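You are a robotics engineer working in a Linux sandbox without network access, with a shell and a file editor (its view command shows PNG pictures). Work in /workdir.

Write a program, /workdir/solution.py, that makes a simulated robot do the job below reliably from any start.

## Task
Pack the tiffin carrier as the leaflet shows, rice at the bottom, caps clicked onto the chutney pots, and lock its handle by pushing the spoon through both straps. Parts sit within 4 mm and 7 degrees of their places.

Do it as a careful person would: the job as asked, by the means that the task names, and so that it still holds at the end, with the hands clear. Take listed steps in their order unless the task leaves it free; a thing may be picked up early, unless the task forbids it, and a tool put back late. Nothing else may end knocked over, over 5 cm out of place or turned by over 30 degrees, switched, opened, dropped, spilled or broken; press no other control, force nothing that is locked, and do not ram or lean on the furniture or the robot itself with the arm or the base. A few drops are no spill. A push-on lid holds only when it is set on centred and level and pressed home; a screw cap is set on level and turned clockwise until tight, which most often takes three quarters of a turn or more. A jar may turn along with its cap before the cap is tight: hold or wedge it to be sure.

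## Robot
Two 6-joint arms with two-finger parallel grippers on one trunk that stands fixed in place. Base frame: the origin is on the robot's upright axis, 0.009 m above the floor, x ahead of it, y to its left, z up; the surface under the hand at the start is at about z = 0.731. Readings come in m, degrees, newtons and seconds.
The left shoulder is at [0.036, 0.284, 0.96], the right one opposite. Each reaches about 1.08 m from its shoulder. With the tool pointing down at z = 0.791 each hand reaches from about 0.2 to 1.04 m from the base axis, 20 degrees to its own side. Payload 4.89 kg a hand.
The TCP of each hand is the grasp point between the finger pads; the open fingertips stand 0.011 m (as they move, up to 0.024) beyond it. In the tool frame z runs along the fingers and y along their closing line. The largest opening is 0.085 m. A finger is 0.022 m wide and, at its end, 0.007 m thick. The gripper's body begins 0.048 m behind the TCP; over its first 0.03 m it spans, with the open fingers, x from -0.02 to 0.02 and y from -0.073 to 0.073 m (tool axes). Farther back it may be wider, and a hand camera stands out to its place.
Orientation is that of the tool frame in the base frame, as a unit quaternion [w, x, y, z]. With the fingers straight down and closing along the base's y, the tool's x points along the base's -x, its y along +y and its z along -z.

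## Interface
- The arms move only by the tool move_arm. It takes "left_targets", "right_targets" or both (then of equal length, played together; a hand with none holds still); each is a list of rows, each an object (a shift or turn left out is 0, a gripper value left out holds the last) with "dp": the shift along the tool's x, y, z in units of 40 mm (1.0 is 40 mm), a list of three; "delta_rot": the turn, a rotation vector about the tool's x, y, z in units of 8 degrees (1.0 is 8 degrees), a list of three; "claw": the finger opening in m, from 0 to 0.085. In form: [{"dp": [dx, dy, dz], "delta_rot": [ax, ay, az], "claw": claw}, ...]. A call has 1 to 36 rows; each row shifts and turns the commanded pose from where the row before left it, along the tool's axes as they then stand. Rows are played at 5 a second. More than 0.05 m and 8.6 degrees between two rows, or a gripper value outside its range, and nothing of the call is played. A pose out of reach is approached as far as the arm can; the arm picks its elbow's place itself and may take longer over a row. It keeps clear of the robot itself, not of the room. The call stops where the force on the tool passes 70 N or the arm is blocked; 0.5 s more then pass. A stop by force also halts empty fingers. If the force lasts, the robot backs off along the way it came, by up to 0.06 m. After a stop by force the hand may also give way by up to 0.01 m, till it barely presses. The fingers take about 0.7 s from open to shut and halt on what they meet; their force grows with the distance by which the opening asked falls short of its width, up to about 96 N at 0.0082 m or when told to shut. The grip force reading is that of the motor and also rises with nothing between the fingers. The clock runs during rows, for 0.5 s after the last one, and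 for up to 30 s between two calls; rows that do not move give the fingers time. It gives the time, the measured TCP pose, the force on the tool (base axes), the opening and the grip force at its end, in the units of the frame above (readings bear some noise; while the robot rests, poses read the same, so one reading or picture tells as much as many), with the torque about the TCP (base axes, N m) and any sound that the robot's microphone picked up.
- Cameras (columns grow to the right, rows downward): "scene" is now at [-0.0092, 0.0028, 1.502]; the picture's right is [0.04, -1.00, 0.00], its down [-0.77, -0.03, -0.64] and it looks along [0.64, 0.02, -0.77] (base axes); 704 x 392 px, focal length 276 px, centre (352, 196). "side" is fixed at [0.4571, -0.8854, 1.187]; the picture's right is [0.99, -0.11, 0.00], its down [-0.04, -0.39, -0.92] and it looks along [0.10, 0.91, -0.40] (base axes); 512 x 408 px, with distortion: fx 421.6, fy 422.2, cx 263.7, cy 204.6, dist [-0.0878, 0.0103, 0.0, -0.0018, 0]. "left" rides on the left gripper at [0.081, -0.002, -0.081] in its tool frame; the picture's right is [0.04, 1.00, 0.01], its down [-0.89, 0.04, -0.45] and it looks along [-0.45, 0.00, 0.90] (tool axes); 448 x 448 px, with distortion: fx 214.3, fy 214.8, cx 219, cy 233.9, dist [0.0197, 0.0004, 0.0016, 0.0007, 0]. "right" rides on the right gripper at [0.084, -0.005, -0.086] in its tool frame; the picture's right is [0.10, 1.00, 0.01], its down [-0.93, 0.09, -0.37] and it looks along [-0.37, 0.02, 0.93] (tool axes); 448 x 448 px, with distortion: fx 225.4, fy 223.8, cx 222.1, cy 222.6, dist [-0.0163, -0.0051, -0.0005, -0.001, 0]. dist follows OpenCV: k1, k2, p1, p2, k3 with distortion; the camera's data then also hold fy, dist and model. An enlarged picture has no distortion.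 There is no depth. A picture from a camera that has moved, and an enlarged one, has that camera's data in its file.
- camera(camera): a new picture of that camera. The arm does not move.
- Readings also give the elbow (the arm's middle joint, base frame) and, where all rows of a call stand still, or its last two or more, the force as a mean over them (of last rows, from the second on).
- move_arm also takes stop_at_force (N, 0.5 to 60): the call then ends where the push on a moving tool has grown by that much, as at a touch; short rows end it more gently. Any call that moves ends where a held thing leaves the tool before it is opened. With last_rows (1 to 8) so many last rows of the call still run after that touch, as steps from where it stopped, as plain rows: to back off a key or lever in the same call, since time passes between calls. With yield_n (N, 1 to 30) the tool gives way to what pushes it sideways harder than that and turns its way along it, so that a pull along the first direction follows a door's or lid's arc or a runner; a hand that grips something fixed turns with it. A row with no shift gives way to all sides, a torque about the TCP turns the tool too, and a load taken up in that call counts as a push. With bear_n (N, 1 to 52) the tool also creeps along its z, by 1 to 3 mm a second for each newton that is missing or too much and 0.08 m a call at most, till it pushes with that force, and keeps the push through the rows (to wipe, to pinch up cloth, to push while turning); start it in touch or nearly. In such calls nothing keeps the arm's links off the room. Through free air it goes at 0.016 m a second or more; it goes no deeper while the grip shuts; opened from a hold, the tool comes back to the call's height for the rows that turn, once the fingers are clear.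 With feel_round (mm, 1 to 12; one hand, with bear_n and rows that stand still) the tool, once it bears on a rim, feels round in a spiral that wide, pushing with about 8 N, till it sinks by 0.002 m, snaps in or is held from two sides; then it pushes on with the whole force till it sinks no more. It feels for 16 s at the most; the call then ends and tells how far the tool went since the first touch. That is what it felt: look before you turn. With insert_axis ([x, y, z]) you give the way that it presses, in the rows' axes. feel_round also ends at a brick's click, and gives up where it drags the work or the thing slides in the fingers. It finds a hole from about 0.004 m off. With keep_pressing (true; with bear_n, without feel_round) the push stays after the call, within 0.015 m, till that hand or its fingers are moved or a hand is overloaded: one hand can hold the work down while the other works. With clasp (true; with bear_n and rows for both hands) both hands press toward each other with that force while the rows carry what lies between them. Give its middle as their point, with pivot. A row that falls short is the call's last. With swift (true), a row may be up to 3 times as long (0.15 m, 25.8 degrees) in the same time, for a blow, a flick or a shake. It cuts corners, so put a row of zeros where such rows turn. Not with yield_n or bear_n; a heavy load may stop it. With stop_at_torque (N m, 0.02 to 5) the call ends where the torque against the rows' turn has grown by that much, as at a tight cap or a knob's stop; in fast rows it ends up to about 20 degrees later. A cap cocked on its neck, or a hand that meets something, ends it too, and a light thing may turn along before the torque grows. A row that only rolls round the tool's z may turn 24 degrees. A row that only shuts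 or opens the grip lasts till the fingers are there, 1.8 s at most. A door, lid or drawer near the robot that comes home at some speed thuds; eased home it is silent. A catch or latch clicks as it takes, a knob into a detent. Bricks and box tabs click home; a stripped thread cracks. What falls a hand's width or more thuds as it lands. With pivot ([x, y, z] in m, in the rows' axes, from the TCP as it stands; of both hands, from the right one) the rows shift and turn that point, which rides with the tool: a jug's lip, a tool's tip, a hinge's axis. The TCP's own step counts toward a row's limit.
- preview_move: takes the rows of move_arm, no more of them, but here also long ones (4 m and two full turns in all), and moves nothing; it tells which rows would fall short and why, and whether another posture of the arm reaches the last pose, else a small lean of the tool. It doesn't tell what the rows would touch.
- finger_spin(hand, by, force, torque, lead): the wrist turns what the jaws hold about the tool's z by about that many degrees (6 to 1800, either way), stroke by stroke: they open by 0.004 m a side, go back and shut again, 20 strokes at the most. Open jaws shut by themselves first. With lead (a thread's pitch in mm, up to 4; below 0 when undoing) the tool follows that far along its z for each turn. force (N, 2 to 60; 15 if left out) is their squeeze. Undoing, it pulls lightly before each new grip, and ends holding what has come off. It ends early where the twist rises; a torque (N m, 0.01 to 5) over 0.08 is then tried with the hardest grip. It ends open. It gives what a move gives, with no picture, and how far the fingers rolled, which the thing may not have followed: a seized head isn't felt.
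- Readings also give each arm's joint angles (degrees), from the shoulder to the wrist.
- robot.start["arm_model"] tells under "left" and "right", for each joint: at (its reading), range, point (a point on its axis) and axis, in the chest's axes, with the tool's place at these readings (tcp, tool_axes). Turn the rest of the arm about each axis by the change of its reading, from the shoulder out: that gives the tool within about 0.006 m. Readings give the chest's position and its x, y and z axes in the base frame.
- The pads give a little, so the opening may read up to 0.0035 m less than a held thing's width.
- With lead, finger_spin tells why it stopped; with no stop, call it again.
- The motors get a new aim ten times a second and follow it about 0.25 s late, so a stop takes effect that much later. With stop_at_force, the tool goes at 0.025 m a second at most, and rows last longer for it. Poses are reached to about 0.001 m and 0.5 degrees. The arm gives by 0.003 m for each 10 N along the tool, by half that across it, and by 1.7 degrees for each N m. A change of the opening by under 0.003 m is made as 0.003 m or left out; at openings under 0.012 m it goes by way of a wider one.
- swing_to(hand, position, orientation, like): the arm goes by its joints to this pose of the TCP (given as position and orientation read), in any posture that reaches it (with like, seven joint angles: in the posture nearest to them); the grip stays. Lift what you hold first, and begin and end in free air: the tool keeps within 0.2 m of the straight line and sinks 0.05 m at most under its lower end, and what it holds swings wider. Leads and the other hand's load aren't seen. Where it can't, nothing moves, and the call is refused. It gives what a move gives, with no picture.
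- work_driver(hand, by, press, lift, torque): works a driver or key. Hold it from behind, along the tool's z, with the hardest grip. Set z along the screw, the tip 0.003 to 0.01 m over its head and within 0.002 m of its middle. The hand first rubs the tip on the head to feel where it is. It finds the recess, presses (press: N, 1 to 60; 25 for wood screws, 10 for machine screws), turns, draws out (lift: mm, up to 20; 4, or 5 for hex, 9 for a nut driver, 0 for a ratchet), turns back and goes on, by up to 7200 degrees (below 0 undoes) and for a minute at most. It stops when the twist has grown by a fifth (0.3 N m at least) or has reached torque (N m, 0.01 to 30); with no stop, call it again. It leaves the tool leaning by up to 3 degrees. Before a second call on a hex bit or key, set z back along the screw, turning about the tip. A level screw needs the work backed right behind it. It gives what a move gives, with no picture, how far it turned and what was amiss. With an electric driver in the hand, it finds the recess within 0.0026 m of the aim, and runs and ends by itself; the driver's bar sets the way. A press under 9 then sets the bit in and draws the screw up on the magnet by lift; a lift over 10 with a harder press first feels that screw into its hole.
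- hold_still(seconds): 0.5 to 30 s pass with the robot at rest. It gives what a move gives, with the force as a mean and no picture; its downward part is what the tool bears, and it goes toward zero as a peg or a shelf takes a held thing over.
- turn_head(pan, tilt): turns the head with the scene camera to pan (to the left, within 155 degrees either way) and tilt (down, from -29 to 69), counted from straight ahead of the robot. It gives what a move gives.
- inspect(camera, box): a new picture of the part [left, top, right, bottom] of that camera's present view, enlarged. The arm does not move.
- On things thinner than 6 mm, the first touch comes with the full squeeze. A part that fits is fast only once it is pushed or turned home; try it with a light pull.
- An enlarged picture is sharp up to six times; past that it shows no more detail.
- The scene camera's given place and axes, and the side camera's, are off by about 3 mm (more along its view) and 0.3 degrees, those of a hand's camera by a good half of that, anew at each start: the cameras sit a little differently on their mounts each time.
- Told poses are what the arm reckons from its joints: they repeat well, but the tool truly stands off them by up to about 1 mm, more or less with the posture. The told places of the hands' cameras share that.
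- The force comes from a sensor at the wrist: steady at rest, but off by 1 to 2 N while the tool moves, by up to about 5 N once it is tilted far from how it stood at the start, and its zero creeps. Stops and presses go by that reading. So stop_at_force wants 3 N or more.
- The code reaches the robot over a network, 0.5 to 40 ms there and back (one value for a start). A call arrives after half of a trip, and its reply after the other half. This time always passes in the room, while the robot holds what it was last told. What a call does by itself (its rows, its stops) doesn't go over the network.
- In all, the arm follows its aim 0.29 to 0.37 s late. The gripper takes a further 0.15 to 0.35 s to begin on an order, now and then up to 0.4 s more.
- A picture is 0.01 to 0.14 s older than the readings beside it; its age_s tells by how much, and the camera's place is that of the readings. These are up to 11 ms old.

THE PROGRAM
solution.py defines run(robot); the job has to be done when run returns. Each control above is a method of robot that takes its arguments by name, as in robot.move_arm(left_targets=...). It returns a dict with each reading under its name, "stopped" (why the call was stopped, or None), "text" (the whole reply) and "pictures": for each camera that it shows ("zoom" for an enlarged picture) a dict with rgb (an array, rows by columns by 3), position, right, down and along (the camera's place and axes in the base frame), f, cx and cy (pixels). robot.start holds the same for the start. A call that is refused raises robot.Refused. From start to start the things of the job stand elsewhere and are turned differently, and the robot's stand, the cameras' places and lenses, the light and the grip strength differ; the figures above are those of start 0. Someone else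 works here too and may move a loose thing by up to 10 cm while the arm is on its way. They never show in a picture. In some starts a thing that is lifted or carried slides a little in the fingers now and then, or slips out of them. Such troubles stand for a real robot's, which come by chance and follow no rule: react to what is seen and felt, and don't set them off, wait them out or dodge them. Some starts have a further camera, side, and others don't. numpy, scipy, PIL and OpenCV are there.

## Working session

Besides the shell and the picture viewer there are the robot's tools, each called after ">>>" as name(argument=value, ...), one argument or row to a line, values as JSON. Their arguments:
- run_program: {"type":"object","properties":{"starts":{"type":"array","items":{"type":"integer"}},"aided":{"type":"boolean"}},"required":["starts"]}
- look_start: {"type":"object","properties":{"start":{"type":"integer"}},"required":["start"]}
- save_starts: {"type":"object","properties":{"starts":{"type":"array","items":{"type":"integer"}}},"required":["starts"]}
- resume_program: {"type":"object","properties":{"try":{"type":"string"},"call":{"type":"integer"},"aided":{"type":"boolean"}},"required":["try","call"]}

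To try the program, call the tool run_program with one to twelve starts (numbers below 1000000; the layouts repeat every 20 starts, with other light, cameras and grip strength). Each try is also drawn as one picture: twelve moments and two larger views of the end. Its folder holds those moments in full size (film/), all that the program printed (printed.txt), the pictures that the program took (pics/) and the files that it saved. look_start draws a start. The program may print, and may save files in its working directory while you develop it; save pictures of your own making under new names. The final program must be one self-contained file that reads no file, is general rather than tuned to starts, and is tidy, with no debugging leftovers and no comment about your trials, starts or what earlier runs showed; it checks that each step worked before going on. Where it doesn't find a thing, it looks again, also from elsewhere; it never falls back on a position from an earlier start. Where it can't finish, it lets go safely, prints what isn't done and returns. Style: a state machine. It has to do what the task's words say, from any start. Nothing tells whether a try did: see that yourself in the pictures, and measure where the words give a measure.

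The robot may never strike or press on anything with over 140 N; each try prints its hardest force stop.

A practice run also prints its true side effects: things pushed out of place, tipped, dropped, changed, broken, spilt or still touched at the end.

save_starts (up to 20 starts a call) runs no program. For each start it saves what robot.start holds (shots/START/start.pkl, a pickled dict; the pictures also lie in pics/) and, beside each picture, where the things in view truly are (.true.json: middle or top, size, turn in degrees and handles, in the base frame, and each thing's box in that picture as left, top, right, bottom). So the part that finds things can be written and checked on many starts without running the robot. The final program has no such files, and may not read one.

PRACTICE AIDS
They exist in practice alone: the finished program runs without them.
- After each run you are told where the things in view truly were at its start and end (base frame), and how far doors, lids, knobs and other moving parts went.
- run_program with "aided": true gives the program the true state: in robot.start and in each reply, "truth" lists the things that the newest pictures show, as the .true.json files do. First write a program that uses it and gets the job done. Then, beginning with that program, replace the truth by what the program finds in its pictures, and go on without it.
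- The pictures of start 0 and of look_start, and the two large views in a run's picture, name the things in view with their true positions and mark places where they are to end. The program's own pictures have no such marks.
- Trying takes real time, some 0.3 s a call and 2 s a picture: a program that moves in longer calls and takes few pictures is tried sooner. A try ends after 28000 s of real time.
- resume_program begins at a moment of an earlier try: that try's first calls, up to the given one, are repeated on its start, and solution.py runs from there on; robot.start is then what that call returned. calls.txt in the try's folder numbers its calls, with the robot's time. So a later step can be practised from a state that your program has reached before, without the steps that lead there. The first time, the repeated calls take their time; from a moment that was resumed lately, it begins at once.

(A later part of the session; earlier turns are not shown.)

```bash
cd /workdir && cat src/f_bench.py dev/log.py tools/d.py tools/resume.sh tools/ed.py; cat tmp/p4.py
```

```text
# ------------------------------------------------------------------------------------------- what is on the bench

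@dataclass(eq=False)
class Part:
    kind: Kind
    pose: Pose
    loose: bool = True
    tries: int = 0
    slips: int = 0
    grasps: tuple = ()      # the tool poses in which it has been taken so far
    home: Pose = None       # where it lay when it was first taken


class Bench:
    """Where the parts are, as last seen. The board's frame is that of the carrier: x to the left, y to the robot."""

    def __init__(self, frame_pose, scale):
        self.board, self.scale = frame_pose, scale
        self.frame = Part(FRAME, frame_pose, loose=False)
        self.parts = [self.frame]

    def anchor(self, frame_pose, scale):
        """Takes a better measurement of the frame, and carries the other parts along."""
        for part in self.parts:
            part.pose = Pose(frame_pose.p + (part.pose.p - self.board.p) * scale / self.scale, part.pose.axes)
        self.board = self.frame.pose = frame_pose
        self.scale = scale

    def loose(self, kind=None):
        return [part for part in self.parts if part.loose and kind in (None, part.kind)]

    def solid(self, part):
        return part.pose @ (part.kind.solid * (1 if part.kind is LEAFLET else self.scale))

    def obstacles(self, point, radius, but):
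        """Points on each thing that stands near a place."""
        solids = [self.solid(part) for part in self.parts if part is not but]
        solids.append(self.board @ (self.scale * BOARD_SOLID))
        return [points for solid in solids if len(points := solid[apart(solid, point) < radius])]

    @property
    def table(self):
        return self.board.p[2] - BOARD_HEIGHT * self.scale

    @property
    def safe_height(self):
        """Nothing but the leaflet reaches this high."""
        return max(self.solid(part)[:, 2].max() for part in self.parts if part.kind is not LEAFLET) + 16

    def aside(self, point):
        """How far a point lies to the left of the carrier."""
        return (self.board.inverse() @ point)[..., 0]

    def in_carrier(self, point):
        return apart(point, self.frame.pose.p) < TIN_RADIUS * self.scale

    def contents(self, tin):
        return [part for part in self.parts if tin.kind in TINS and part.kind.small
                and apart(part.pose.p, tin.pose.p) < TIN_RADIUS and 0 < part.pose.p[2] - tin.pose.p[2] < TIN_PITCH]

    def vacant(self, point, part):
        """Whether a part can be at a point: not under the table, and not in the place of its like."""
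        return point[2] > self.table - 6 and not any(
            other.kind is part.kind and apart(other.pose.p, point) < part.kind.radius for other in self.parts if other is not part)

    def covered(self, view, point, parts):
        """Whether a view shows a point within the outline of one of the parts."""
        pixel = tuple(map(float, view.pixels(point)))
        outlines = (part.kind.plain.seen(part.pose, self.scale, view.pose.p) for part in parts)
        hulls = [self.solid(part) if part.kind is LEAFLET else outline.points[outline.sense > 0]
                 for part, outline in zip(parts, outlines)]
        return any(cv2.pointPolygonTest(cv2.convexHull(np.float32(view.pixels(hull))), pixel, False) > 0 for hull in hulls)

    def notice(self, sights):
        """Takes in what is new in some (view, middle, extent), and forgets the places that parts have left."""
        larger = []
        for kind, (count, _, _) in SIGNS.items():
            fixed = [part for part in self.parts if not part.loose]
            count -= sum(part.kind is kind for part in fixed)
            if count == 0 or kind is LEAFLET:
                continue
            finds = [find for view, around, extent in sights for find in recognise(kind, view, around, extent, self.scale)
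                     if np.all(np.abs(self.board.inverse() @ find.pose.p) < (570, 340, 100))
                     and not self.covered(view, find.pose.p + UP * kind.level, fixed + larger)]
            seen = []
            for find in sorted(finds, key=lambda find: -find.quality):
                known = [part for part in self.loose(kind) if apart(part.pose.p, find.pose.p) < 24]
                if not known and len(seen) < count:
                    known = [Part(kind, find.pose)]
                    self.parts += known
                seen += [part for part in known if part not in seen]
            gone = [part for part in self.loose(kind) if part not in seen and (len(seen) == count or any(
                np.all(np.abs(part.pose.p - around)[:2] < extent) for _, around, extent in sights))]
            for part in gone[:max(len(self.loose(kind)) - count, 0)]:
                self.parts.remove(part)
            larger += self.loose(kind)

    def free_spots(self, part):
        """Some places on the board with room round them, the best first. The spoon goes back on its rests."""
        if part.kind is SPOON:
            return [part.home or part.pose]
        spots = self.board @ (self.scale * lattice(span(-300, 300, 15), span(-20, 150, 15), 0))
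        others = np.vstack([self.solid(other)[::3] for other in self.parts if other is not part])
        room = np.array([apart(others, spot).min() for spot in spots]) - part.kind.radius * self.scale
        merits = np.minimum(room, 50) + 0.1 * apart(spots, self.board.p) - 0.12 * np.abs(self.aside(spots))
        chosen = []
        for index in np.argsort(-merits):
            if room[index] >= min(room.max(), 5) and all(apart(spots[index], spot) > 70 for spot in chosen):
                chosen.append(spots[index])
        return [Pose(spot, self.board.axes) for spot in chosen[:4]]


# ---- development wrapper (never part of the final file)
import pickle, time, traceback, sys
LOG, FITS, TRACE = [], [], []
np.set_printoptions(precision=1, suppress=True, linewidth=200)
TRUTH = {}
NAMES = {"rice tin": "rice", "quartered tin": "quartered", "green tin": "green", "pot": "chutney", "straps": "frame", "tin": " tin"}


def say(*a):
    TRACE.append("%4d " % (len(LOG) - 1) + " ".join(str(x) for x in a))


def slim(reply):
    out = dict(reply)
    out["pictures"] = {k: dict(p, rgb=cv2.imencode(".jpg", p["rgb"][..., ::-1], [1, 97, cv2.IMWRITE_JPEG_SAMPLING_FACTOR, cv2.IMWRITE_JPEG_SAMPLING_FACTOR_444])[1]) for k, p in reply.get("pictures", {}).items()}
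    return out


class Tap:
    def __init__(self, robot):
        self._robot, self.start, self.Refused = robot, robot.start, robot.Refused
        LOG.append(("start", {}, slim(robot.start)))

    def __getattr__(self, name):
        def call(**kw):
            try:
                reply = getattr(self._robot, name)(**kw)
            except self.Refused as e:
                LOG.append((name, kw, {"refused": str(e)})); say("REFUSED", e)
                raise
            LOG.append((name, kw, slim(reply)))
            if reply.get("pictures"): TRUTH["now"] = reply.get("truth") or []
            if name == "move_arm":
              for h in [h for h in ("left", "right") if h + "_targets" in kw]:
                rows = kw[h + "_targets"]
                extra = [l[:110] for l in reply["text"].split("\n") if "heard" in l or "reach" in l]
                if len([k for k in kw if "targets" in k]) == 2 or reply["stopped"] or extra or "dp" not in rows[0] or "stop_at_force" in kw and len(rows) < 36:
                    say("   ", h[0], {k: v for k, v in kw.items() if "targets" not in k} or "", "claw %.1f" % (1000 * rows[0]["claw"]) if "claw" in rows[0] else "", 1000 * np.array(reply[h + "_position"]), "F", reply[h + "_force"], "w %.1f g %.1f" % (1000 * reply[h + "_gripper_width"], reply[h + "_grip_force"]),
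                        ("TOUCH" if "as much as was asked" in reply["stopped"] else reply["stopped"][:200]) if reply["stopped"] else "", extra or "")
            return reply
        return call


def versus(kind, pose, scale):
    ts = [t for t in TRUTH.get("now", []) if NAMES.get(kind.name, kind.name) in t["name"] and t["size"][0] < .26]
    if not ts: return ""
    t = min(ts, key=lambda t: np.linalg.norm(1000 * np.array(t["centre"]) - pose @ (0, 0, 500 * t["size"][2])))
    d = pose @ (0, 0, 500 * t["size"][2]) - 1000 * np.array(t["centre"])
    return "| err %s yaw %s tilt* %s" % (d, "%.1f" % wrap(pose.yaw - t["yaw"], 180) if kind.period else "-", t["tilt"])


_vi = View.__init__
def _view_init(self, picture, correction, tool=None, opening=None):
    _vi(self, picture, correction, tool, opening)
    self.info = (len(LOG) - 1, (correction.p, correction.axes), tool and (tool.p, tool.axes), opening)
View.__init__ = _view_init


def _spy(f):
    def g(kind, views, guess, scale, *a, **k):
        r = f(kind, views, guess, scale, *a, **k)
        who = sys._getframe(1).f_code.co_name
        if hasattr(Packer, who):
            FITS.append(dict(who=who, kind=kind.name, views=[v.info for v in views], guess=(guess.p, guess.axes), pose=(r.pose.p, r.pose.axes), scale=r.scale, quality=r.quality, truth=TRUTH.get("now")))
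            say("  #%d" % (len(FITS) - 1), who, kind.name, "q %.2f" % r.quality, r.pose.p, "d", r.pose.p - guess.p, "yaw %.1f tilt %.1f" % (r.pose.yaw, r.pose.tilt), "s %.4f" % r.scale if r.scale != scale else "", versus(kind, r.pose, scale))
        return r
    return g
fit, measure = _spy(fit), _spy(measure)
_mm = measure_mount
def measure_mount(views, tin, scale):
    def calibrate(): return _spy(lambda *a: _mm(views, tin, scale))(ANY_TIN, views, tin, scale)
    return calibrate()
_rf = refit
def refit(kind, views, guesses, scale, slack):
    def remeasure(): return _spy(lambda *a: _rf(kind, views, guesses, scale, slack))(kind, views, guesses[0], scale)
    return remeasure()
_mh = measure_held
def measure_held(kind, views, tool, held, scale):
    def measure_load(): return _spy(lambda *a: _mh(kind, views, tool, held, scale))(kind, views, tool @ held, scale)
    return measure_load()

_ss = sight_spoon
def sight_spoon(view, handle, spoon, scale):
    def measure_spoon(): return _spy(lambda *a: _ss(view, handle, spoon, scale))(SPOON, [view], spoon, scale)
    before = view.pose
    r = measure_spoon(); c = before.inverse() @ view.pose
    FITS[-1]["views"] = [(view.info[0], (c.p, c.axes), None, None)]; FITS[-1]["handle"] = (handle.p, handle.axes)
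    e = handle.inverse() @ r.pose
    say("      rel tip", e @ (-99 * scale, 0, 0) / scale, "neck", e @ (58 * scale, 0, 0) / scale)
    return r


import io, base64, zlib
SNAPS = {}
def freeze(packer, name):
    class P(pickle.Pickler):
        def persistent_id(self, o):
            if isinstance(o, Kind): return ("kind", o.name)
            if isinstance(o, Tap): return ("robot", 0)
            if isinstance(o, type) and globals().get(o.__name__) is o: return ("class", o.__name__)
            if isinstance(o, np.ndarray) and o.ndim == 3 and o.dtype == np.uint8: return ("rgb", o.shape)
    b = io.BytesIO(); P(b, 1 + 1).dump((packer, name)); return zlib.compress(b.getvalue())
def thaw(blob, robot):
    class U(pickle.Unpickler):
        def persistent_load(self, i):
            return {"kind": lambda: next(k for k in globals().values() if isinstance(k, Kind) and k.name == i[1]), "robot": lambda: robot, "class": lambda: globals()[i[1]], "rgb": lambda: np.zeros(i[1], np.uint8)}[i[0]]()
    return U(io.BytesIO(zlib.decompress(blob))).load()
RESUME = None


def _state(name):
    f = getattr(Packer, name)
    def g(self):
        t = time.process_time()
        if name in ("choose", "take", "aim", "place", "thread", "set_aside", "check", "press", "recover"): SNAPS[len(LOG) - 1] = freeze(self, name)
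        if name != "choose": say(name.upper(), self.step and self.step.name, self.arm.name if name in ("take", "look") else "")
        try:
            return f(self)
        except Trouble as e:
            say("!! TROUBLE", e); raise
        finally:
            if name in ("plan", "aim") and self.visit:
                g_ = self.visit.goal
                say("    cost %.2f" % self.visit.cost, g_.p, "yaw %.0f pitch %.1f roll %.1f" % ((g_ @ turn(y=180)).yaw, np.degrees(np.arcsin(g_.axes[2, 0])), np.degrees(np.arcsin(g_.axes[2, 1]))), "way", self.visit.way, "cpu %.1f" % (time.process_time() - t))
            if name in ("survey", "search") and self.bench: say("    parts", len(self.bench.loose()))
    setattr(Packer, name, g)
for _s in State: _state(_s.name.lower())

_run = run


def run(robot):
    t0 = time.time()
    try:
        if RESUME:
            packer, name = thaw(base64.b64decode(RESUME[min(RESUME, key=lambda t: abs(t - robot.start["time_s"]))]), Tap(robot))
            for a in packer.arms:
                if not hasattr(a, 'helpers'): a.helpers = {}; a.wrist = -UP * a.hand_length
            packer.run(State[name.upper()])
        else:
            _run(Tap(robot))
    except Exception:
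        say(traceback.format_exc()); print(traceback.format_exc()[-600:])
    finally:
        pickle.dump((LOG, FITS, SNAPS), open("log.pkl", "wb"))
        open("trace.txt", "w").write("\n".join(TRACE) + "\n")
        print("real %.0f s, cpu %.0f s, calls %d" % (time.time() - t0, time.process_time(), len(LOG)))
import sys,pickle,glob,fnmatch,json,types
import numpy as np,cv2
np.set_printoptions(precision=2,suppress=True,linewidth=200)
for _f in sorted(glob.glob('/workdir/src/*.py')): exec(compile(open(_f).read(),_f,'exec'))
def data(run):
    return pickle.load(open(run+'/data.pkl','rb'))
def mkview(e,corr=Pose()):
    return View(e['pic'],corr,e['tool'] and Pose(*e['tool']),e['opening'])
def sheet(ims,cols,out='/workdir/tmp/a.png',k=1):
    if k!=1: ims=[cv2.resize(i,None,fx=k,fy=k,interpolation=cv2.INTER_AREA) for i in ims]
    rows=[ims[i:i+cols] for i in range(0,len(ims),cols)]
    W=max(sum(i.shape[1] for i in r) for r in rows); Hh=sum(max(i.shape[0] for i in r) for r in rows)
    M=np.zeros((Hh,W,3),np.uint8); y=0
    for r in rows:
        x=0
        for i in r: M[y:y+i.shape[0],x:x+i.shape[1]]=i if i.ndim==3 else i[...,None]; x+=i.shape[1]
        y+=max(i.shape[0] for i in r)
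    cv2.imwrite(out,M[...,::-1])
def label(im,t):
    im=np.ascontiguousarray(im).copy(); cv2.putText(im,str(t),(3,16),0,0.55,(255,255,0),1); return im
def kind_of(name):
    for k,K in (('rice','RICE_TIN'),('quartered','QUARTERED_TIN'),('green','GREEN_TIN'),('frame','FRAME'),('idli','IDLI'),('chutney','POT'),('cap','CAP'),('laddu','LADDU'),('lid','LID'),('handle','HANDLE'),('spoon','SPOON')):
        if k in name: return globals()[K]
def tpose(t): return turn(z=t.get('yaw',0)).moved(1000*np.array(t['centre'])-(0,0,500*t['size'][2]))
def draw(v,kind,pose,scale,k=1,col=(0,255,0),im=None):
    im=cv2.resize(v.rgb,None,fx=k,fy=k,interpolation=cv2.INTER_CUBIC) if im is None else im
    o=kind.seen(pose,scale,v.pose.p); vis=v.shows(o.points)
    for u,s in zip((v.pixels(o.points)+.5)*k-.5,vis):
        if abs(u).max()<5000: cv2.circle(im,(int(round(u[0])),int(round(u[1]))),1,col if s else (255,0,0),-1)
    return im
RUNS=sorted(glob.glob('/workdir/runs/01[67]_*'),key=lambda r:r[-1])
def things_of(D):
    out={}
    for e in D:
        for t in e['truth'] or []:
            if t['size'][0]<.25: out[t['name'],tuple(np.round(t['centre'],2))]=t
    return list(out.values())
CAL=pickle.load(open('/workdir/tmp/cal.pkl','rb'))
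def cview(r,e): return mkview(e,Pose(*CAL[r[-1],e['cam']][:2]) if e['cam']!='scene' else Pose())
CAL0=pickle.load(open('/workdir/tmp/cal0.pkl','rb'))
def old(run):
    return {e['tag']:e for e in pickle.load(open('/workdir/runs/%s_start0/log.pkl'%run,'rb'))}
def oview(e):
    c=CAL0.get(e['cam'],np.zeros(6)); corr=turn(*np.degrees(c[3:6])).moved(1000*c[:3])
    return View(e['pic'],corr,otool(e) if e['cam']==e['hand'] else None,min(85,1000*e['w']))
def otool(e): return Pose(1000*e['p'],e['R'])

def runlog(r):
    r=glob.glob('/workdir/runs/'+r+'*')[0]
    return pickle.load(open(r+'/log.pkl','rb'))
def lview(LOG,info):
    i,corr,tool,opening=info
    p=dict(LOG[i][2]['pictures']['zoom']); p['rgb']=cv2.imdecode(p['rgb'],1)[...,::-1].copy()
    return View(p,Pose(*corr),tool and Pose(*tool),opening)
KINDS={k.name:k for k in list(globals().values()) if isinstance(k,Kind)}
def fviews(L,n):
    f=L[1][n]; return KINDS[f['kind']],[lview(L[0],i) for i in f['views']],Pose(*f['guess']),Pose(*f['pose']),f['scale']
def truth_near(F,kind,p):
    ts=[t for t in F['truth'] or [] if kind_of(t['name']) is kind and t['size'][0]<.26]
    return min(ts,key=lambda t:np.linalg.norm(1000*np.array(t['centre'])-p.p),default=None)
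def supportfn(kind,v,pose,s,reach=1.2):
    o=kind.seen(pose,s,v.pose.p); o=o[v.shows(o.points)]
    a,e,st=nearest_edges(v,o,kind.tint,reach); ok=st>2
    n=a@pose.axes; n*=np.sign(np.sum(n*(pose.inverse()@o.points-UP*kind.level*s),1))[:,None]
    return np.degrees(np.arcsin(n[ok,2])),(e*np.sum(n*(a@pose.axes),1))[ok]/s
def binned(x,y,edges):
    x,y=np.concatenate(x),np.concatenate(y)
    return ' '.join('%d:%.2f'%((a+b)/2,np.median(y[(x>=a)&(x<b)])) for a,b in zip(edges,edges[1:]) if ((x>=a)&(x<b)).sum()>8)
import io,zlib
def snap(run,call=None,L=None):
    S=(L or runlog(run))[2]
    if call is None: return sorted(S)
    class U(pickle.Unpickler):
        def persistent_load(self, i):
            return {"kind": lambda: KINDS[i[1]], "robot": lambda: None, "class": lambda: globals()[i[1]], "rgb": lambda: np.zeros(i[1], np.uint8)}[i[0]]()
    return U(io.BytesIO(zlib.decompress(S[max(c for c in S if c<=call)]))).load()[0]
def upgrade(P):
    for a in getattr(P,"arms",()):
        if not hasattr(a,'helpers'): a.helpers={}; a.wrist=-UP*a.hand_length
    return P
_snap=snap
def snap(*a,**k): return upgrade(_snap(*a,**k))
def desc(g_): return "%s yaw %.0f pitch %.0f roll %.0f" % (g_.p.round(),(g_ @ turn(y=180)).yaw, np.degrees(np.arcsin(g_.axes[2, 0])), np.degrees(np.arcsin(g_.axes[2, 1])))
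#!/bin/bash
# tools/resume.sh RUN:CALL ... [extra.py] : dev build that goes on from those snapshots (told apart by the robot's time)
cd /workdir; tools/build.sh dev; python - "$@" <<'PY'
import pickle,base64,sys
R={}; extra=''
for a in sys.argv[1:]:
    if ':' not in a: extra=open(a).read(); continue
    r,c=a.split(':'); S=pickle.load(open('runs/%s/log.pkl'%r,'rb'))[2]
    t=[float(l.split()[1]) for l in open('runs/%s/calls.txt'%r) if l.split()[0]==c][0]
    R[t]=base64.b64encode(S[int(c)]); print(a,t)
open('solution.py','a').write('\nRESUME=%r\n'%R+extra)
PY
def sub(f,*pairs):
    import glob
    f=glob.glob('/workdir/src/'+f+'*')[0] if '/' not in f else f
    s=open(f).read()
    for a,b in zip(pairs[::2],pairs[1::2]):
        assert s.count(a)==1,(s.count(a),a)
        s=s.replace(a,b)
    open(f,'w').write(s)
def block(f,start,end,new):
    import glob
    f=glob.glob('/workdir/src/'+f+'*')[0] if '/' not in f else f
    s=open(f).read(); assert s.count(start)==1,(s.count(start),start)
    i=s.index(start); j=s.index(end,i+1) if end else len(s)
    open(f,'w').write(s[:i]+new+s[j:])
import sys,time; sys.path.insert(0,'/workdir/tools')
from d import *
for r in sorted(glob.glob('/workdir/runs/028_start2*')):
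    L=pickle.load(open(r+'/log.pkl','rb')); seen=set()
    for c in snap('',None,L):
        P=snap('',c,L)
        if not P.part or P.part.kind not in TINS or not P.part.loose or P.part.kind in seen: continue
        seen.add(P.part.kind); t=time.time(); b=P.bench
        vs=[plan_take(a,b,P.part,P.true_seat(),o) for a,o in (P.arms,P.arms[::-1])]
        v=cheapest(vs); s=''
        if v:
            a=P.arms[vs[1] is v].helped_by(v.helpers); rel=plan_release(a,b,P.part,P.true_seat(),P.part.pose.inverse()@v.goal)
            s=' | '.join('%s tw %.0f>%.0f p%.0f'%(h.name[0],h.posture(v.goal@o)[1],h.posture(rel.goal@o)[1],np.degrees(np.arcsin((v.goal@o).axes[2,0]))) for h,o in a.team.items())+' lead at %s'%(rel.goal.p-b.board.p)[:2].round()
        print(r[-2:],P.step.name[:5],P.part.pose.p[:2].round(),'%.0f'%wrap(P.part.pose.yaw,180),['%.2f'%x.cost if x else None for x in vs],s,'%.1fs'%(time.time()-t))
```

```bash
cd /workdir && cat src/d_parts.py src/e_sight.py
```

```text
# ------------------------------------------------------------------------------------------------------- parts

TIN_RADIUS, TIN_HEIGHT, TIN_WALL, TIN_FLOOR, TIN_PITCH = 63.6, 47.0, 1.25, 4.5, 43.0
FRAME_FLOOR, STRAP_AT, STRAP_TOP, SLOT_SILL, HANDLE_SEAT = 3.3, 67.6, 172.6, 155.3, 150.0
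BOARD_HEIGHT, DIVIDER_TOP, LINER_TOP, POT_HEIGHT, LID_HEIGHT = 11.3, 14.0, 12.5, 27.0, 18.0


@dataclass
class Outline:
    """Edge points with their tangents.

    Seen from the eye, the part's own colour lies left of an outer edge (sense 1), right of an inner edge (-1), and
    on either side of an edge of sense 0.
    """
    points: np.ndarray
    tangents: np.ndarray
    sense: np.ndarray

    def __add__(self, other):
        return Outline(np.r_[self.points, other.points], np.r_[self.tangents, other.tangents],
                       np.r_[self.sense, other.sense])

    def __getitem__(self, which):
        return Outline(self.points[which], self.tangents[which], self.sense[which])

    def placed(self, pose, scale=1.0):
        return Outline(pose @ (scale * self.points), self.tangents @ pose.axes.T, self.sense)

    def both_ends(self):
        return self + self.placed(turn(z=180))

    def inner(self):
        return Outline(self.points, self.tangents, -self.sense)

    def either_side(self):
        return Outline(self.points, self.tangents, 0 * self.sense)


def trace(corners, spacing=2.0, closed=False):
    corners = np.array(corners, float)
    if closed:
        corners = np.r_[corners, corners[:1]]
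    sides = np.diff(corners, axis=0)
    marks = np.r_[0, np.cumsum(np.linalg.norm(sides, axis=1))]
    count = int(marks[-1] / spacing) + 1
    along = (np.arange(count) + 0.5) * marks[-1] / count
    side = np.searchsorted(marks, along) - 1
    tangents = unit(sides[side])
    return Outline(corners[side] + tangents * (along - marks[side])[:, None], tangents, np.ones(count))


def flat(corners, z, spacing=2.0, closed=False):
    return trace([(x, y, z) for x, y in corners], spacing, closed)


def ring(radius, z, spacing=2.0):
    return trace(circle(radius, z, 180), spacing, closed=True)


def silhouette(points, eye, spacing=1.5):
    """The outline of the convex solid that the points span."""
    toward = unit(eye - points.mean(axis=0))
    right = unit(np.cross((0, 1, 0), toward))
    seen = (points - eye) @ np.c_[right, np.cross(toward, right)] / ((eye - points) @ toward)[:, None]
    return trace(points[cv2.convexHull(np.float32(1000 * seen), returnPoints=False)[:, 0]], spacing, closed=True)


def sighted(points, eye, z):
    """Where the lines of sight to some points pass a height."""
    rays = eye - points
    return points[:, :2] + rays[:, :2] * (z - points[:, 2:]) / rays[:, 2:]


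def revolved(profile):
    return np.vstack([circle(radius, z, 60) for radius, z in profile])


def rim(radius, wall, z, spacing):
    return ring(radius, z, spacing) + ring(radius - wall, z, spacing).inner()


TIN_RIM = rim(TIN_RADIUS, TIN_WALL, TIN_HEIGHT, 3.5)
LUG_TOP = flat([(65.5, -1.45), (74.3, -1.45), (74.3, 1.45), (65.5, 1.45)], 0, 1.2)
LUG_BODY = lattice((62, 74.3), (-1.45, 1.45), (-9.8, 0))
LUG_PLACES = [turn(z=yaw) @ shift(0, y, TIN_HEIGHT - 9.8) for yaw, y in product((0, 180), (-10.8, 10.8))]


def tin_outline(eye):
    outline = TIN_RIM
    for place in LUG_PLACES:
        sides = silhouette(LUG_BODY, place.inverse() @ eye).either_side()
        lug = (LUG_TOP + sides[(sides.points[:, 2] < -0.5) & (sides.points[:, 0] > 65)]).placed(place)
        outline += lug[apart(sighted(lug.points, eye, TIN_HEIGHT), 0) > TIN_RADIUS + 1]
    return outline


def strap_outline(eye, lowest, spacing):
    faces = STRAP_AT + np.array([-1.4, 1.4])
    corners = np.r_[lattice(faces, (-8.25, 8.25), (lowest, STRAP_TOP - 7.8)), lattice(faces, (-3.5, 3.5), STRAP_TOP)]
    strap = silhouette(corners, eye, spacing).either_side()
    return strap[strap.points[:, 2] > lowest + 1]


def straps_outline(eye, lowest=SLOT_SILL - 6, spacing=0.8):
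    half_turn = turn(z=180)
    return strap_outline(eye, lowest, spacing) + strap_outline(half_turn @ eye, lowest, spacing).placed(half_turn)


def frame_outline(eye):
    floor = ring(61.6, FRAME_FLOOR, 3)
    chock = flat([(64, -9.5), (72, -9.5), (72, 9.5), (64, 9.5)], 5.7)
    chocks = (chock.placed(turn(z=45)) + chock.placed(turn(z=-45))).both_ends()
    return floor[np.abs(floor.points[:, 1]) > 10] + chocks + straps_outline(eye, FRAME_FLOOR, 4)


def leaflet_outline(eye):
    return trace([(40, 209, 50), (0, 209, -8), (0, -209, -8), (40, -209, 50)], 4)


IDLI_BODY = revolved([(14, 0), (19.6, 2.8), (22.1, 6), (22.95, 11.7), (22.4, 13.8), (20.4, 16.1), (16.3, 18.7), (9, 21)])
CAP_BODY = revolved([(24.4, 0), (24.4, 9.8), (23.4, 11)])
LADDU_BALL = revolved([(14.4, 11.8), (15.2, 15), (14.8, 18.5), (11.55, 26.5), (7.4, 30.5), (3, 31.8)])


def pot_outline(eye):
    return rim(21.6, 1.0, POT_HEIGHT, 1.5)


def lid_outline(eye):
    return ring(64, 5.5, 3) + ring(23, LID_HEIGHT).either_side()


def handle_outline(eye):
    """The plate and its slots, as far as the grip above them doesn't hide them."""
    end = flat([(20, -12.25), (73.6, -12.25), (73.6, 12.25), (20, 12.25)], 4.0)
    slot = flat([(65.35, -9), (69.85, -9), (69.85, 9), (65.35, 9)], 4.0, 1.2, closed=True).inner()
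    plate = (end + slot).both_ends()
    return plate[np.any(np.abs(sighted(plate.points, eye, 48)) > (33, 9.5), axis=1)]


def lower_edge(eye, ends, half_width, z):
    """The lower edge of a bar's side, if the eye is far enough to that side to make it out."""
    edge = flat([(x, np.copysign(half_width, eye[1])) for x in ends], z, 3).either_side()
    return edge if abs(eye[1]) > 0.6 * eye[2] else edge[:0]


def seated_handle_outline(eye):
    tips = straps_outline(eye + HANDLE_SEAT * UP, HANDLE_SEAT + 4).placed(shift(z=-HANDLE_SEAT))
    return handle_outline(eye).either_side() + tips + lower_edge(eye, (-73.6, 73.6), 12.25, 0)


def spoon_outline(eye):
    stem = flat([(55, 4.25), (-92, 4.25)], 5.3, 3) + flat([(-92, -4.25), (55, -4.25)], 5.3, 3)
    tip = trace([(-92, 4.25, 5.3), (-99, 2, 4.6), (-99, -2, 4.6), (-92, -4.25, 5.3)], 0.4)
    bowl = trace(circle(1, 5.1, 60) * (20.7, 14.4, 1) + (78, 0, 0), 1.2, closed=True)
    return stem + tip + bowl[bowl.points[:, 0] > 58] + lower_edge(eye, (-90, 55), 4.25, 3)


def span(low, high, spacing=6.0):
    return np.linspace(low, high, int((high - low) / spacing) + 2)


def disc(radius, z):
    points = lattice(span(-radius, radius), span(-radius, radius), z)
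    return np.r_[points[apart(points, 0) < radius], ring(radius, z, 4).points]


def tin_solid(filling):
    rings = [(TIN_RADIUS - TIN_WALL / 2, z) for z in span(5, TIN_HEIGHT, 10)]
    return np.vstack([disc(60, filling)] + [ring(radius, z, 4).points for radius, z in rings] +
                     [lattice((-74, -69, 69, 74), (-12, 12), (28, 37))])


FRAME_SOLID = np.r_[disc(72, 5.7), lattice((-69, -66.2, 66.2, 69), span(-8.25, 8.25), span(0, STRAP_TOP))]
LEAFLET_SOLID = turn(y=-56).moved((-10, 0, -10)) @ lattice(span(0, 320, 10), span(-218, 218, 10), 0)
HANDLE_SOLID = np.vstack([lattice(span(-x, x), (-y, y), z)
                          for x, y, z in ((73.6, 12.3, 5), (46, 12, 18), (39, 10, 32), (31, 8, 44), (31, 8, 55))])
SPOON_SOLID = np.r_[spoon_outline(UP).points, lattice((-76, 34), span(-15, 15), 2)]
BOARD_SOLID = lattice(span(-375, 375), span(-95, 224), 0)

PALE, WARM, BLUE = np.array([0.25, 0.3, 0.45]), np.array([0.6, 0.1, -0.7]), np.array([-0.6, 0.0, 0.6])


@dataclass(eq=False)
class Kind:
    """What the parts of one sort have in common."""
    name: str
    outline: callable           # its edges as seen from a point
    solid: np.ndarray           # points on its surface, for keeping clear of it
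    radius: float
    level: float                # the height of its outline
    period: int = 0             # the turn after which it looks the same, 0 if it is round
    yaws: range = range(1)      # the turns to try when spotting it
    tint: np.ndarray = field(default_factory=lambda: PALE)

    def seen(self, pose, scale, eye):
        return self.outline(pose.inverse() @ eye / scale).placed(pose, scale)

    @property
    def small(self):
        return self.radius < 30

    @property
    def plain(self):
        """The kind without the details that are too small to spot it by."""
        return ANY_TIN if self in TINS else self

    @property
    def on_any_ground(self):
        """The kind as it is sought in front of steel or paper, where a pale part may be the darker one."""
        if self not in (IDLI, LID, HANDLE, SPOON):
            return self
        return replace(self, outline=lambda eye: self.outline(eye).either_side())


LEAFLET = Kind("leaflet", leaflet_outline, LEAFLET_SOLID, 209, 0, 360, range(-24, 25, 2))
FRAME = Kind("frame", frame_outline, FRAME_SOLID, 72, FRAME_FLOOR, 180, range(60, 121, 3))
STRAPS = Kind("straps", straps_outline, FRAME_SOLID, 72, SLOT_SILL, 180)
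ANY_TIN = Kind("tin", lambda eye: TIN_RIM, TIN_RIM.points, 74, TIN_HEIGHT)
RICE_TIN = Kind("rice tin", tin_outline, tin_solid(32.6), 74, TIN_HEIGHT, 180)
QUARTERED_TIN = Kind("quartered tin", tin_outline, tin_solid(DIVIDER_TOP), 74, TIN_HEIGHT, 180)
GREEN_TIN = Kind("green tin", tin_outline, tin_solid(LINER_TOP), 74, TIN_HEIGHT, 180)
LID = Kind("lid", lid_outline, np.r_[disc(64, 6.5), disc(40, 9.5), disc(23, LID_HEIGHT)], 64, 5.5)
HANDLE = Kind("handle", handle_outline, HANDLE_SOLID, 75, 4, 180, range(0, 180, 4))
SEATED_HANDLE = Kind("seated handle", seated_handle_outline, HANDLE_SOLID, 75, 4, 180, range(0, 180, 4))
SPOON = Kind("spoon", spoon_outline, SPOON_SOLID, 99, 5, 360, range(0, 360, 3))
CAP = Kind("cap", partial(silhouette, CAP_BODY), CAP_BODY, 24.5, 5.5, tint=BLUE)
POT = Kind("pot", pot_outline, revolved([(21.5, z) for z in (3, 11, 19, POT_HEIGHT)]), 21.5, POT_HEIGHT)
IDLI = Kind("idli", partial(silhouette, IDLI_BODY), IDLI_BODY, 23, 10.5)
LADDU = Kind("laddu", partial(silhouette, LADDU_BALL), LADDU_BALL, 16, 18, tint=WARM)
TINS = RICE_TIN, QUARTERED_TIN, GREEN_TIN


# --------------------------------------------------------------------------------------- finding and measuring

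@dataclass
class Fit:
    """A part's pose and size, and the share of its visible outline that lies on edges in the pictures."""
    pose: Pose
    scale: float
    quality: float
    correction: Pose


# How far from the outline edges are sought, in each round of a fit.
CLOSE_REACHES, REACHES, WIDE_REACHES = (1.2, 1, 0.6), (3, 2, 1, 0.6), (4, 3, 2, 1, 1, 0.6)


def best_of(fits):
    return max(fits, key=attrgetter("quality"), default=None)


def nearest_edges(view, outline, tint, reach):
    """For each outline point: the direction across the edge, the way to the best edge, and that edge's strength."""
    across = unit(np.cross(outline.tangents, view.pose.p - outline.points))
    step = view.pixel_size(outline.points.mean(axis=0))
    count = max(2, int(reach / step) + 1)
    offsets = np.arange(-count - 2, count + 3)
    line = outline.points[:, None] + across[:, None] * (offsets * step)[:, None]
    profile = sum(view.sample(view.tones, line + outline.tangents[:, None] * step * k) for k in (-1.5, 0, 1.5)) / 3
    fall = (profile[:, :-2] - profile[:, 2:]) / 2
    sense = outline.sense[:, None]
    strength = np.where(sense, sense * (fall @ tint), np.sqrt((fall ** 2).mean(axis=2)))
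    before, here, after = strength[:, :-2], strength[:, 1:-1], strength[:, 2:]
    merit = np.where((here >= before) & (here > after), here, 0) * np.exp(-0.5 * (offsets[2:-2] / count) ** 2)
    best = np.arange(len(merit)), merit.argmax(axis=1)
    fraction = 0.5 * (after - before)[best] / np.maximum((2 * here - before - after)[best], 1e-6)
    return across, (offsets[2:-2][best[1]] + np.clip(fraction, -0.5, 0.5)) * step, here[best] * (merit[best] > 0)


def fit(kind, views, guess, scale, slack, reaches=REACHES, pivot=None):
    """Lays a part's outline onto the edges in the views.

    The slack says how far each unknown may be off: shift and turn in the pivot's axes, then, where given, the
    scale, and shift and turn of the camera on its mount.
    """
    pivot, views = pivot or guess, [copy(view) for view in views]
    slack = np.r_[slack, np.zeros(13 - len(slack))]
    found, gone = Fit(guess, scale, 0.0, Pose()), np.zeros(13)
    for reach in reaches:
        middle = (found.pose @ guess.inverse() @ pivot).p
        slopes, errors, strengths = [], [], []
        for view in views:
            whole = kind.seen(found.pose, found.scale, view.pose.p)
            outline = whole[view.shows(whole.points)]
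            if len(outline.points) < 8:
                continue
            across, error, strength = nearest_edges(view, outline, kind.tint, reach)
            levers, rays = outline.points - middle, outline.points - view.pose.p
            slopes.append(np.c_[across @ pivot.axes, np.radians(np.cross(levers, across)) @ pivot.axes,
                                np.sum((outline.points - found.pose.p) * across, axis=1),
                                -across @ view.pose.axes, -np.radians(np.cross(rays, across)) @ view.pose.axes])
            errors.append(error)
            strengths.append(strength)
        if not slopes:
            return Fit(guess, scale, 0.0, Pose())
        slopes, errors = np.vstack(slopes) * slack, np.concatenate(errors)
        trust = np.clip(np.concatenate(strengths) / 4 - 0.25, 0, 1)
        change = np.zeros(13)
        for spread in np.geomspace(reach, max(reach / 4, 0.2), 8):
            weighted = slopes.T * 2 * trust / (1 + ((errors - slopes @ change) / spread) ** 2) ** 2
            change = np.linalg.solve(weighted @ slopes + np.eye(13), weighted @ errors - gone)
        gone += change
        borne = np.exp(-2 * (errors - slopes @ change) ** 2) * (trust > 0.1)
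        quality = borne.sum() / max(len(borne), 0.4 * len(whole.points))
        change *= slack
        about = Pose(middle, pivot.axes)
        pose = about @ turn(*change[3:6]).moved(change[:3]) @ about.inverse() @ found.pose
        nudge = turn(*change[10:]).moved(change[7:10])
        for view in views:
            view.pose = view.pose @ nudge
        found = Fit(pose, found.scale * (1 + change[6]), quality, found.correction @ nudge)
    return found


def refit(kind, views, guesses, scale, slack):
    """The best fit from several guesses. A fit has to be the better the further it lies from the first guess."""
    def merit(found):
        change = guesses[0].inverse() @ found.pose
        return found.quality - 0.02 * (np.linalg.norm(change.p) + abs(change.yaw))
    close = fit(kind, views, guesses[0], scale, slack, CLOSE_REACHES)
    return max([close] + [fit(kind, views, guess, scale, slack) for guess in guesses], key=merit)


def spot(kind, view, around, extent, scale, yaws=(0,), cell=1.5, most=1):
    """Slides a part's outline over the level plane round a pose; gives the best (score, pose) pairs."""
    margin = int(1.3 * kind.radius * scale / cell) + 3
    xs, ys = (cell * np.arange(-int(half / cell) - margin, int(half / cell) + margin + 1) for half in extent)
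    middle = around.p + UP * kind.level * scale
    plane = (middle + lattice(xs, ys, 0)).reshape(len(xs), len(ys), 3)
    blur = 0.4 * cell / view.pixel_size(middle)
    plan = view.sample(cv2.GaussianBlur(view.tones @ np.float32(kind.tint), (0, 0), blur), plane)
    rise = np.tensordot((1, 1j), np.gradient(cv2.GaussianBlur(plan, (0, 0), 0.7)), 1)
    rise *= view.shows(plane) / np.hypot(np.abs(rise), 4)
    scores = []
    for yaw in yaws:
        outline = kind.seen(around @ turn(z=yaw), scale, view.pose.p)
        outline = outline[outline.sense == outline.sense.max()]
        power = 1 if outline.sense[0] else 2    # squaring a direction drops its sign
        rays = outline.points - view.pose.p
        inward = unit(np.cross(outline.tangents, rays)[:, :2])
        cells = (view.pose.p + rays * (middle - view.pose.p)[2] / rays[:, 2:] - middle)[:, :2] / cell
        cells = np.rint(cells - outline.sense[0] * inward / 2).astype(int) + margin
        stencil = np.zeros((2 * margin + 1,) * 2, complex)
        np.add.at(stencil, tuple(np.clip(cells, 0, 2 * margin).T), (inward @ (1, 1j)) ** power / len(rays))
        scores.append(sum(cv2.matchTemplate(np.float32(half(rise ** power)), np.float32(half(stencil)), cv2.TM_CCORR)
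                          for half in (np.real, np.imag)))
    best, turned = np.max(scores, axis=0), np.argmax(scores, axis=0)
    peaks = np.argwhere(best == cv2.dilate(best, np.ones((int(20 / cell) | 1,) * 2)))
    peaks = peaks[np.argsort(-best[tuple(peaks.T)])[:most]]
    return [(float(best[i, j]), around.moved((xs[i + margin], ys[j + margin], 0)) @ turn(z=yaws[turned[i, j]]))
            for i, j in peaks]


def support(kind, views, scale, pose):
    """How well a part's outline at a pose is borne out by the views, from 0 to 1."""
    borne = [np.zeros(1)]
    for view in views:
        outline = kind.seen(pose, scale, view.pose.p)
        _, error, strength = nearest_edges(view, outline, kind.tint, 1.2)
        borne.append((np.clip(strength / 6, 0, 1) * np.exp(-error ** 2))[view.shows(outline.points)])
    return np.concatenate(borne).mean()


def triangulate(kind, views, guess, scale, extent, height_known=False):
    """Spots a part near a guess in each view and puts it where the lines of sight meet."""
    guess, lift = guess.levelled(), UP * kind.level * scale
    yaws = range(-6, 7) if len(kind.yaws) > 1 else (0,)
    weights = np.diag([1e-3, 1e-3, 1e3 if height_known else 1e-3])
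    total = weights @ (guess.p + lift)
    for view in views:
        _, pose = spot(kind.plain, view, guess, (extent, extent), scale, yaws, 1.0)[0]
        ray = unit(pose.p + lift - view.pose.p)
        weights += np.eye(3) - np.outer(ray, ray)
        total += view.pose.p - ray * (ray @ view.pose.p)
    return Pose(np.linalg.solve(weights, total) - lift, pose.axes)


def measure_mount(views, tin, scale):
    """Fits the size of a tin, and how the camera sits on the hand, to views from all round that tin."""
    slack, reaches = (8, 8, 8, 0, 0, 0, 0.03, 2, 2, 2, 0.2, 0.2, 0.2), (6, 4, 3, 2, 1, 0.6, 0.6)
    return best_of(fit(ANY_TIN, views, triangulate(ANY_TIN, views, tin, size, 30), size, slack, reaches)
                   for size in scale * span(0.95, 1.05, 0.026))


def measure(kind, views, guess, scale, extent=25, twist=90, seated=False):
    """The pose of a part near a guess.

    It counts as level, and if it should be seated as at the height guessed, unless the views clearly say otherwise.
    """
    fits, spin = [], 3 * bool(kind.period)
    for height_known in (True, False) if seated else (False,):
        pose = triangulate(kind, views, guess, scale, extent, height_known)
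        if kind in TINS:
            turned = (pose @ turn(z=yaw) for yaw in span(-twist, twist, 1.5))
            pose = max(turned, key=partial(support, kind, views, scale))
        guesses, rise = ([guess, pose], 0.2) if height_known else ([pose], 5)
        fits.append(refit(kind, views, guesses, scale, (5, 5, rise, 0, 0, spin)))
    lowest = guess.p[2] - 3 if seated else -np.inf
    if fits[-1].pose.p[2] < lowest:
        fits, pose = fits[:1], fits[0].pose
    best = fits[-1] if fits[-1].quality > fits[0].quality + 0.1 else fits[0]
    if kind in (FRAME, LADDU):
        return best
    middle = shift(z=kind.level * scale)
    starts = [pose @ middle @ turn(*lean) for lean in (circle(20, 0, 4) if kind.small else [(0, 0)])]
    slack = 5, 5, 5, 15 * (kind.name != SPOON.name), 15, spin     # the spoon is too narrow to show a roll
    tilted = best_of(fit(kind, views, start @ middle.inverse(), scale, slack, WIDE_REACHES, start) for start in starts)
    margin = 0.06 + 0.07 * kind.small + 0.07 * seated
    return tilted if tilted.quality > best_of(fits).quality + margin and tilted.pose.p[2] > lowest else best


def measure_held(kind, views, tool, held, scale):
    """The pose of a part in the fingers, where it may have slid or turned between the pads."""
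    pads = shift(z=18)
    slides = [shift(x=5), shift(x=-5), shift(z=5), shift(z=-5)]
    slides += [turn(y=angle) for angle in (6, -6, 14, -14) if kind not in (IDLI, LADDU)]
    slid, doubt = [pads @ slide @ pads.inverse() @ held for slide in slides], 0.12
    if kind in TINS:    # a tin slides along its wall
        slid = [held.raised(z) @ turn(z=yaw) for z, yaw in product((0, 5), (0, 3, -3, 6, -6, 9, -9))][1:]
        axes, slack, doubt = tool.axes, (1, 0.1, 2, 1.5, 1.5, 2), 0.03
    elif kind.small:    # one view tells little about its distance
        axes, slack = views[0].pose.axes, (1.5, 1.5, 0.25, 1.5 * (kind in (POT, CAP)))
    else:
        axes, slack = (tool @ held).axes, (1, 1, 0.1 if kind is SPOON else 1, 1.5, 1.5, 2 * bool(kind.period))
    fits, merits = [], []
    for pose, reaches in [(held, CLOSE_REACHES)] + [(pose, WIDE_REACHES) for pose in [held] + slid]:
        start = tool @ pose
        found = fit(kind.on_any_ground, views, start, scale, slack, reaches, Pose(tool @ pads.p, axes))
        fits.append(found)
        merits.append(found.quality - doubt * (np.linalg.norm(found.pose.p - start.p) / 4 + (pose is not held)))
    return fits[np.argmax(merits)]


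def sight_spoon(view, handle, spoon, scale):
    """The spoon as seen from the side. The view is laid onto the handle first, so that its errors cancel."""
    found = best_of(fit(SEATED_HANDLE, [view], pose, scale, (3, 3, 0, 0, 0, 1))
                    for _, pose in spot(SEATED_HANDLE, view, handle, (22, 22), scale, cell=1.0, most=4))
    if found.quality < 0.45:
        return Fit(spoon, scale, 0.0, Pose())
    view.pose = handle @ found.pose.inverse() @ view.pose
    bowl, kind = shift(x=78 * scale), SPOON.on_any_ground
    guesses = [spoon @ bowl @ turn(y=pitch).raised(z) @ bowl.inverse()
               for z, pitch in product(span(-6, 6, 1.6), span(-8, 8, 0.7))]
    guesses.sort(key=partial(support, kind, [view], scale), reverse=True)
    return best_of(refit(kind, [view], [guess @ shift(x) for x in (0, 4, -4)], scale, (3, 0, 3, 0, 2))
                   for guess in guesses[:6])


@dataclass
class Look:
    """A part's face in a picture: its colour, how much brighter it is than its surroundings, and how broken up."""
    warmth: float
    green: float
    contrast: float
    roughness: float


def look_of(kind, view, pose, scale):
    rings = np.array([circle(kind.radius * share, kind.level, 48) for share in (0.2, 0.4, 0.5, 0.6, 1.25)])
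    tones = view.sample(view.tones, pose @ (scale * rings))
    light = tones[:4].mean(axis=2)
    red, green, blue = np.moveaxis(tones[:4], 2, 0) / light
    return Look(np.median(red - blue), np.percentile(green - np.maximum(red, blue), 75),
                light.mean() / np.median(tones[4]), 10 * np.abs(np.diff(light[2:], 2)).mean() / light.mean())


# How many parts there are of each kind, the least score of their outline, and their look. The larger come first.
SIGNS = {
    LEAFLET: (1, 0.60, lambda look: True),
    FRAME: (1, 0.70, lambda look: look.roughness < 0.3),
    LID: (1, 0.72, lambda look: look.roughness < 0.17),
    RICE_TIN: (1, 0.45, lambda look: look.warmth > 0.22 and look.roughness > 0.3),
    GREEN_TIN: (1, 0.45, lambda look: look.green > 0.075),
    QUARTERED_TIN: (1, 0.45, lambda look: look.warmth <= 0.22 and look.green <= 0.075 and look.roughness >= 0.17),
    SPOON: (1, 0.75, lambda look: True),
    HANDLE: (1, 0.65, lambda look: True),
    CAP: (2, 0.35, lambda look: look.warmth < -0.15),
    POT: (2, 0.50, lambda look: look.warmth > 0.15 and look.green < -0.07),
    LADDU: (2, 0.60, lambda look: look.warmth > 0.3),
    IDLI: (4, 0.33, lambda look: abs(look.warmth) <= 0.15 and look.contrast > 1.3 and look.roughness < 0.25),
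}


def recognise(kind, view, around, extent, scale):
    """A fit for all that looks like a part of a kind, on the level plane round a point."""
    count, least, suits = SIGNS[kind]
    cell = 4 if kind is LEAFLET else 2.5 if len(kind.yaws) > 1 else 1.5
    for score, pose in spot(kind.plain, view, Pose(around), extent, scale, kind.yaws, cell, 4 * count):
        if score > least and suits(look_of(kind, view, pose, scale)):
            found = fit(kind.plain, [view], pose, scale, (4, 4, 0, 0, 0, 3 * bool(kind.plain.period), 0.03))
            found.quality = (score + found.quality) / 2
            if found.quality > least:
                yield found
```

```bash
cd /workdir && grep -n -E "PLAN|AIM|SET_ASIDE|TROUBLE|cost|TAKE" runs/033_start46/trace.txt | head -60; grep -n -E "PLAN|AIM|SET_ASIDE|TROUBLE|cost|TAKE" runs/033_start29/trace.txt | head -40
```

```text
17:  59 PLAN rice tin 
18:  59     cost 0.38 [ 610.6 -137.4  816.1] yaw 111 pitch -0.0 roll 0.0 way [ 0.  0. 45.] cpu 0.9
19:  59 TAKE rice tin right
36:  72 AIM rice tin 
43:  77     cost 0.15 [767.7  52.4 820.2] yaw 114 pitch 0.2 roll 0.2 way [  0.    0.  182.2] cpu 0.5
77: 100 PLAN quartered tin 
78: 101     cost 0.41 [727.9 186.3 812.4] yaw 175 pitch -0.0 roll 0.0 way [ 0.  0. 45.] cpu 0.3
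79: 101 TAKE quartered tin right
96: 114 AIM quartered tin 
97: 114 SET_ASIDE quartered tin 
110: 122 !! TROUBLE it was set aside for a better grip
117: 127 PLAN quartered tin 
118: 128     cost 0.38 [704.2 158.7 812.4] yaw 154 pitch -0.0 roll 0.0 way [ 0.  0. 45.] cpu 0.3
119: 128 TAKE quartered tin right
136: 141 AIM quartered tin 
137: 141 SET_ASIDE quartered tin 
148: 148 !! TROUBLE it was set aside for a better grip
155: 153 PLAN quartered tin 
156: 154     cost 0.59 [704.8 159.  812. ] yaw 156 pitch -0.0 roll 0.0 way [ 0.  0. 45.] cpu 0.4
157: 154 TAKE quartered tin right
174: 167 AIM quartered tin 
175: 167 SET_ASIDE quartered tin 
188: 175 !! TROUBLE it was set aside for a better grip
195: 180 PLAN quartered tin 
196: 181     cost 0.75 [731.8 151.7 812.1] yaw -1 pitch -0.0 roll 0.0 way [ 0.  0. 45.] cpu 0.4
197: 181 TAKE quartered tin right
214: 194 AIM quartered tin 
222: 199     cost 0.29 [772.   28.2 861.7] yaw 91 pitch -0.4 roll -0.2 way [  1.3  -1.1 137.9] cpu 0.4
254: 221 PLAN green tin 
255: 221     cost 0.20 [594.7 295.  812.6] yaw -35 pitch -0.0 roll 0.0 way [ 0.  0. 45.] cpu 0.5
256: 221 TAKE green tin left
273: 234 AIM green tin 
281: 239     cost 0.10 [770.4  27.8 906.7] yaw -88 pitch -1.3 roll 1.9 way [ 2.5  0.5 95.1] cpu 0.4
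11:  60 PLAN rice tin 
12:  60     cost 0.47 [611.9 235.4 811.2] yaw -122 pitch -0.0 roll 0.0 way [ 0.  0. 45.] cpu 0.5
13:  60 TAKE rice tin left
30:  73 AIM rice tin 
37:  78     cost 0.32 [736.8 -34.9 815.9] yaw -96 pitch 0.1 roll -0.7 way [  0.    0.  189.4] cpu 0.5
73: 102 PLAN quartered tin 
74: 102     cost 0.29 [ 589.7 -296.6  806.7] yaw -17 pitch -0.0 roll 0.0 way [ 0.  0. 45.] cpu 0.2
75: 102 TAKE quartered tin right
92: 115 AIM quartered tin 
93: 115 SET_ASIDE quartered tin 
106: 123 !! TROUBLE it was set aside for a better grip
111: 128 PLAN quartered tin 
112: 128     cost 0.30 [658.5 297.  807.2] yaw 10 pitch -0.0 roll 0.0 way [ 0.  0. 45.] cpu 0.2
113: 128 TAKE quartered tin left
130: 141 AIM quartered tin 
138: 146     cost 0.17 [737.2 -34.6 859.9] yaw 85 pitch 0.2 roll 1.3 way [ -0.1   0.3 144.6] cpu 0.4
170: 167 PLAN green tin 
171: 167     cost 0.39 [849.8 222.4 807. ] yaw -17 pitch -0.0 roll 0.0 way [ 0.  0. 45.] cpu 0.1
172: 167 TAKE green tin left
189: 180 AIM green tin 
197: 185     cost 0.15 [745.8  -7.8 903.9] yaw 58 pitch 0.2 roll 0.9 way [ 0.4  1.8 97.8] cpu 0.3
```

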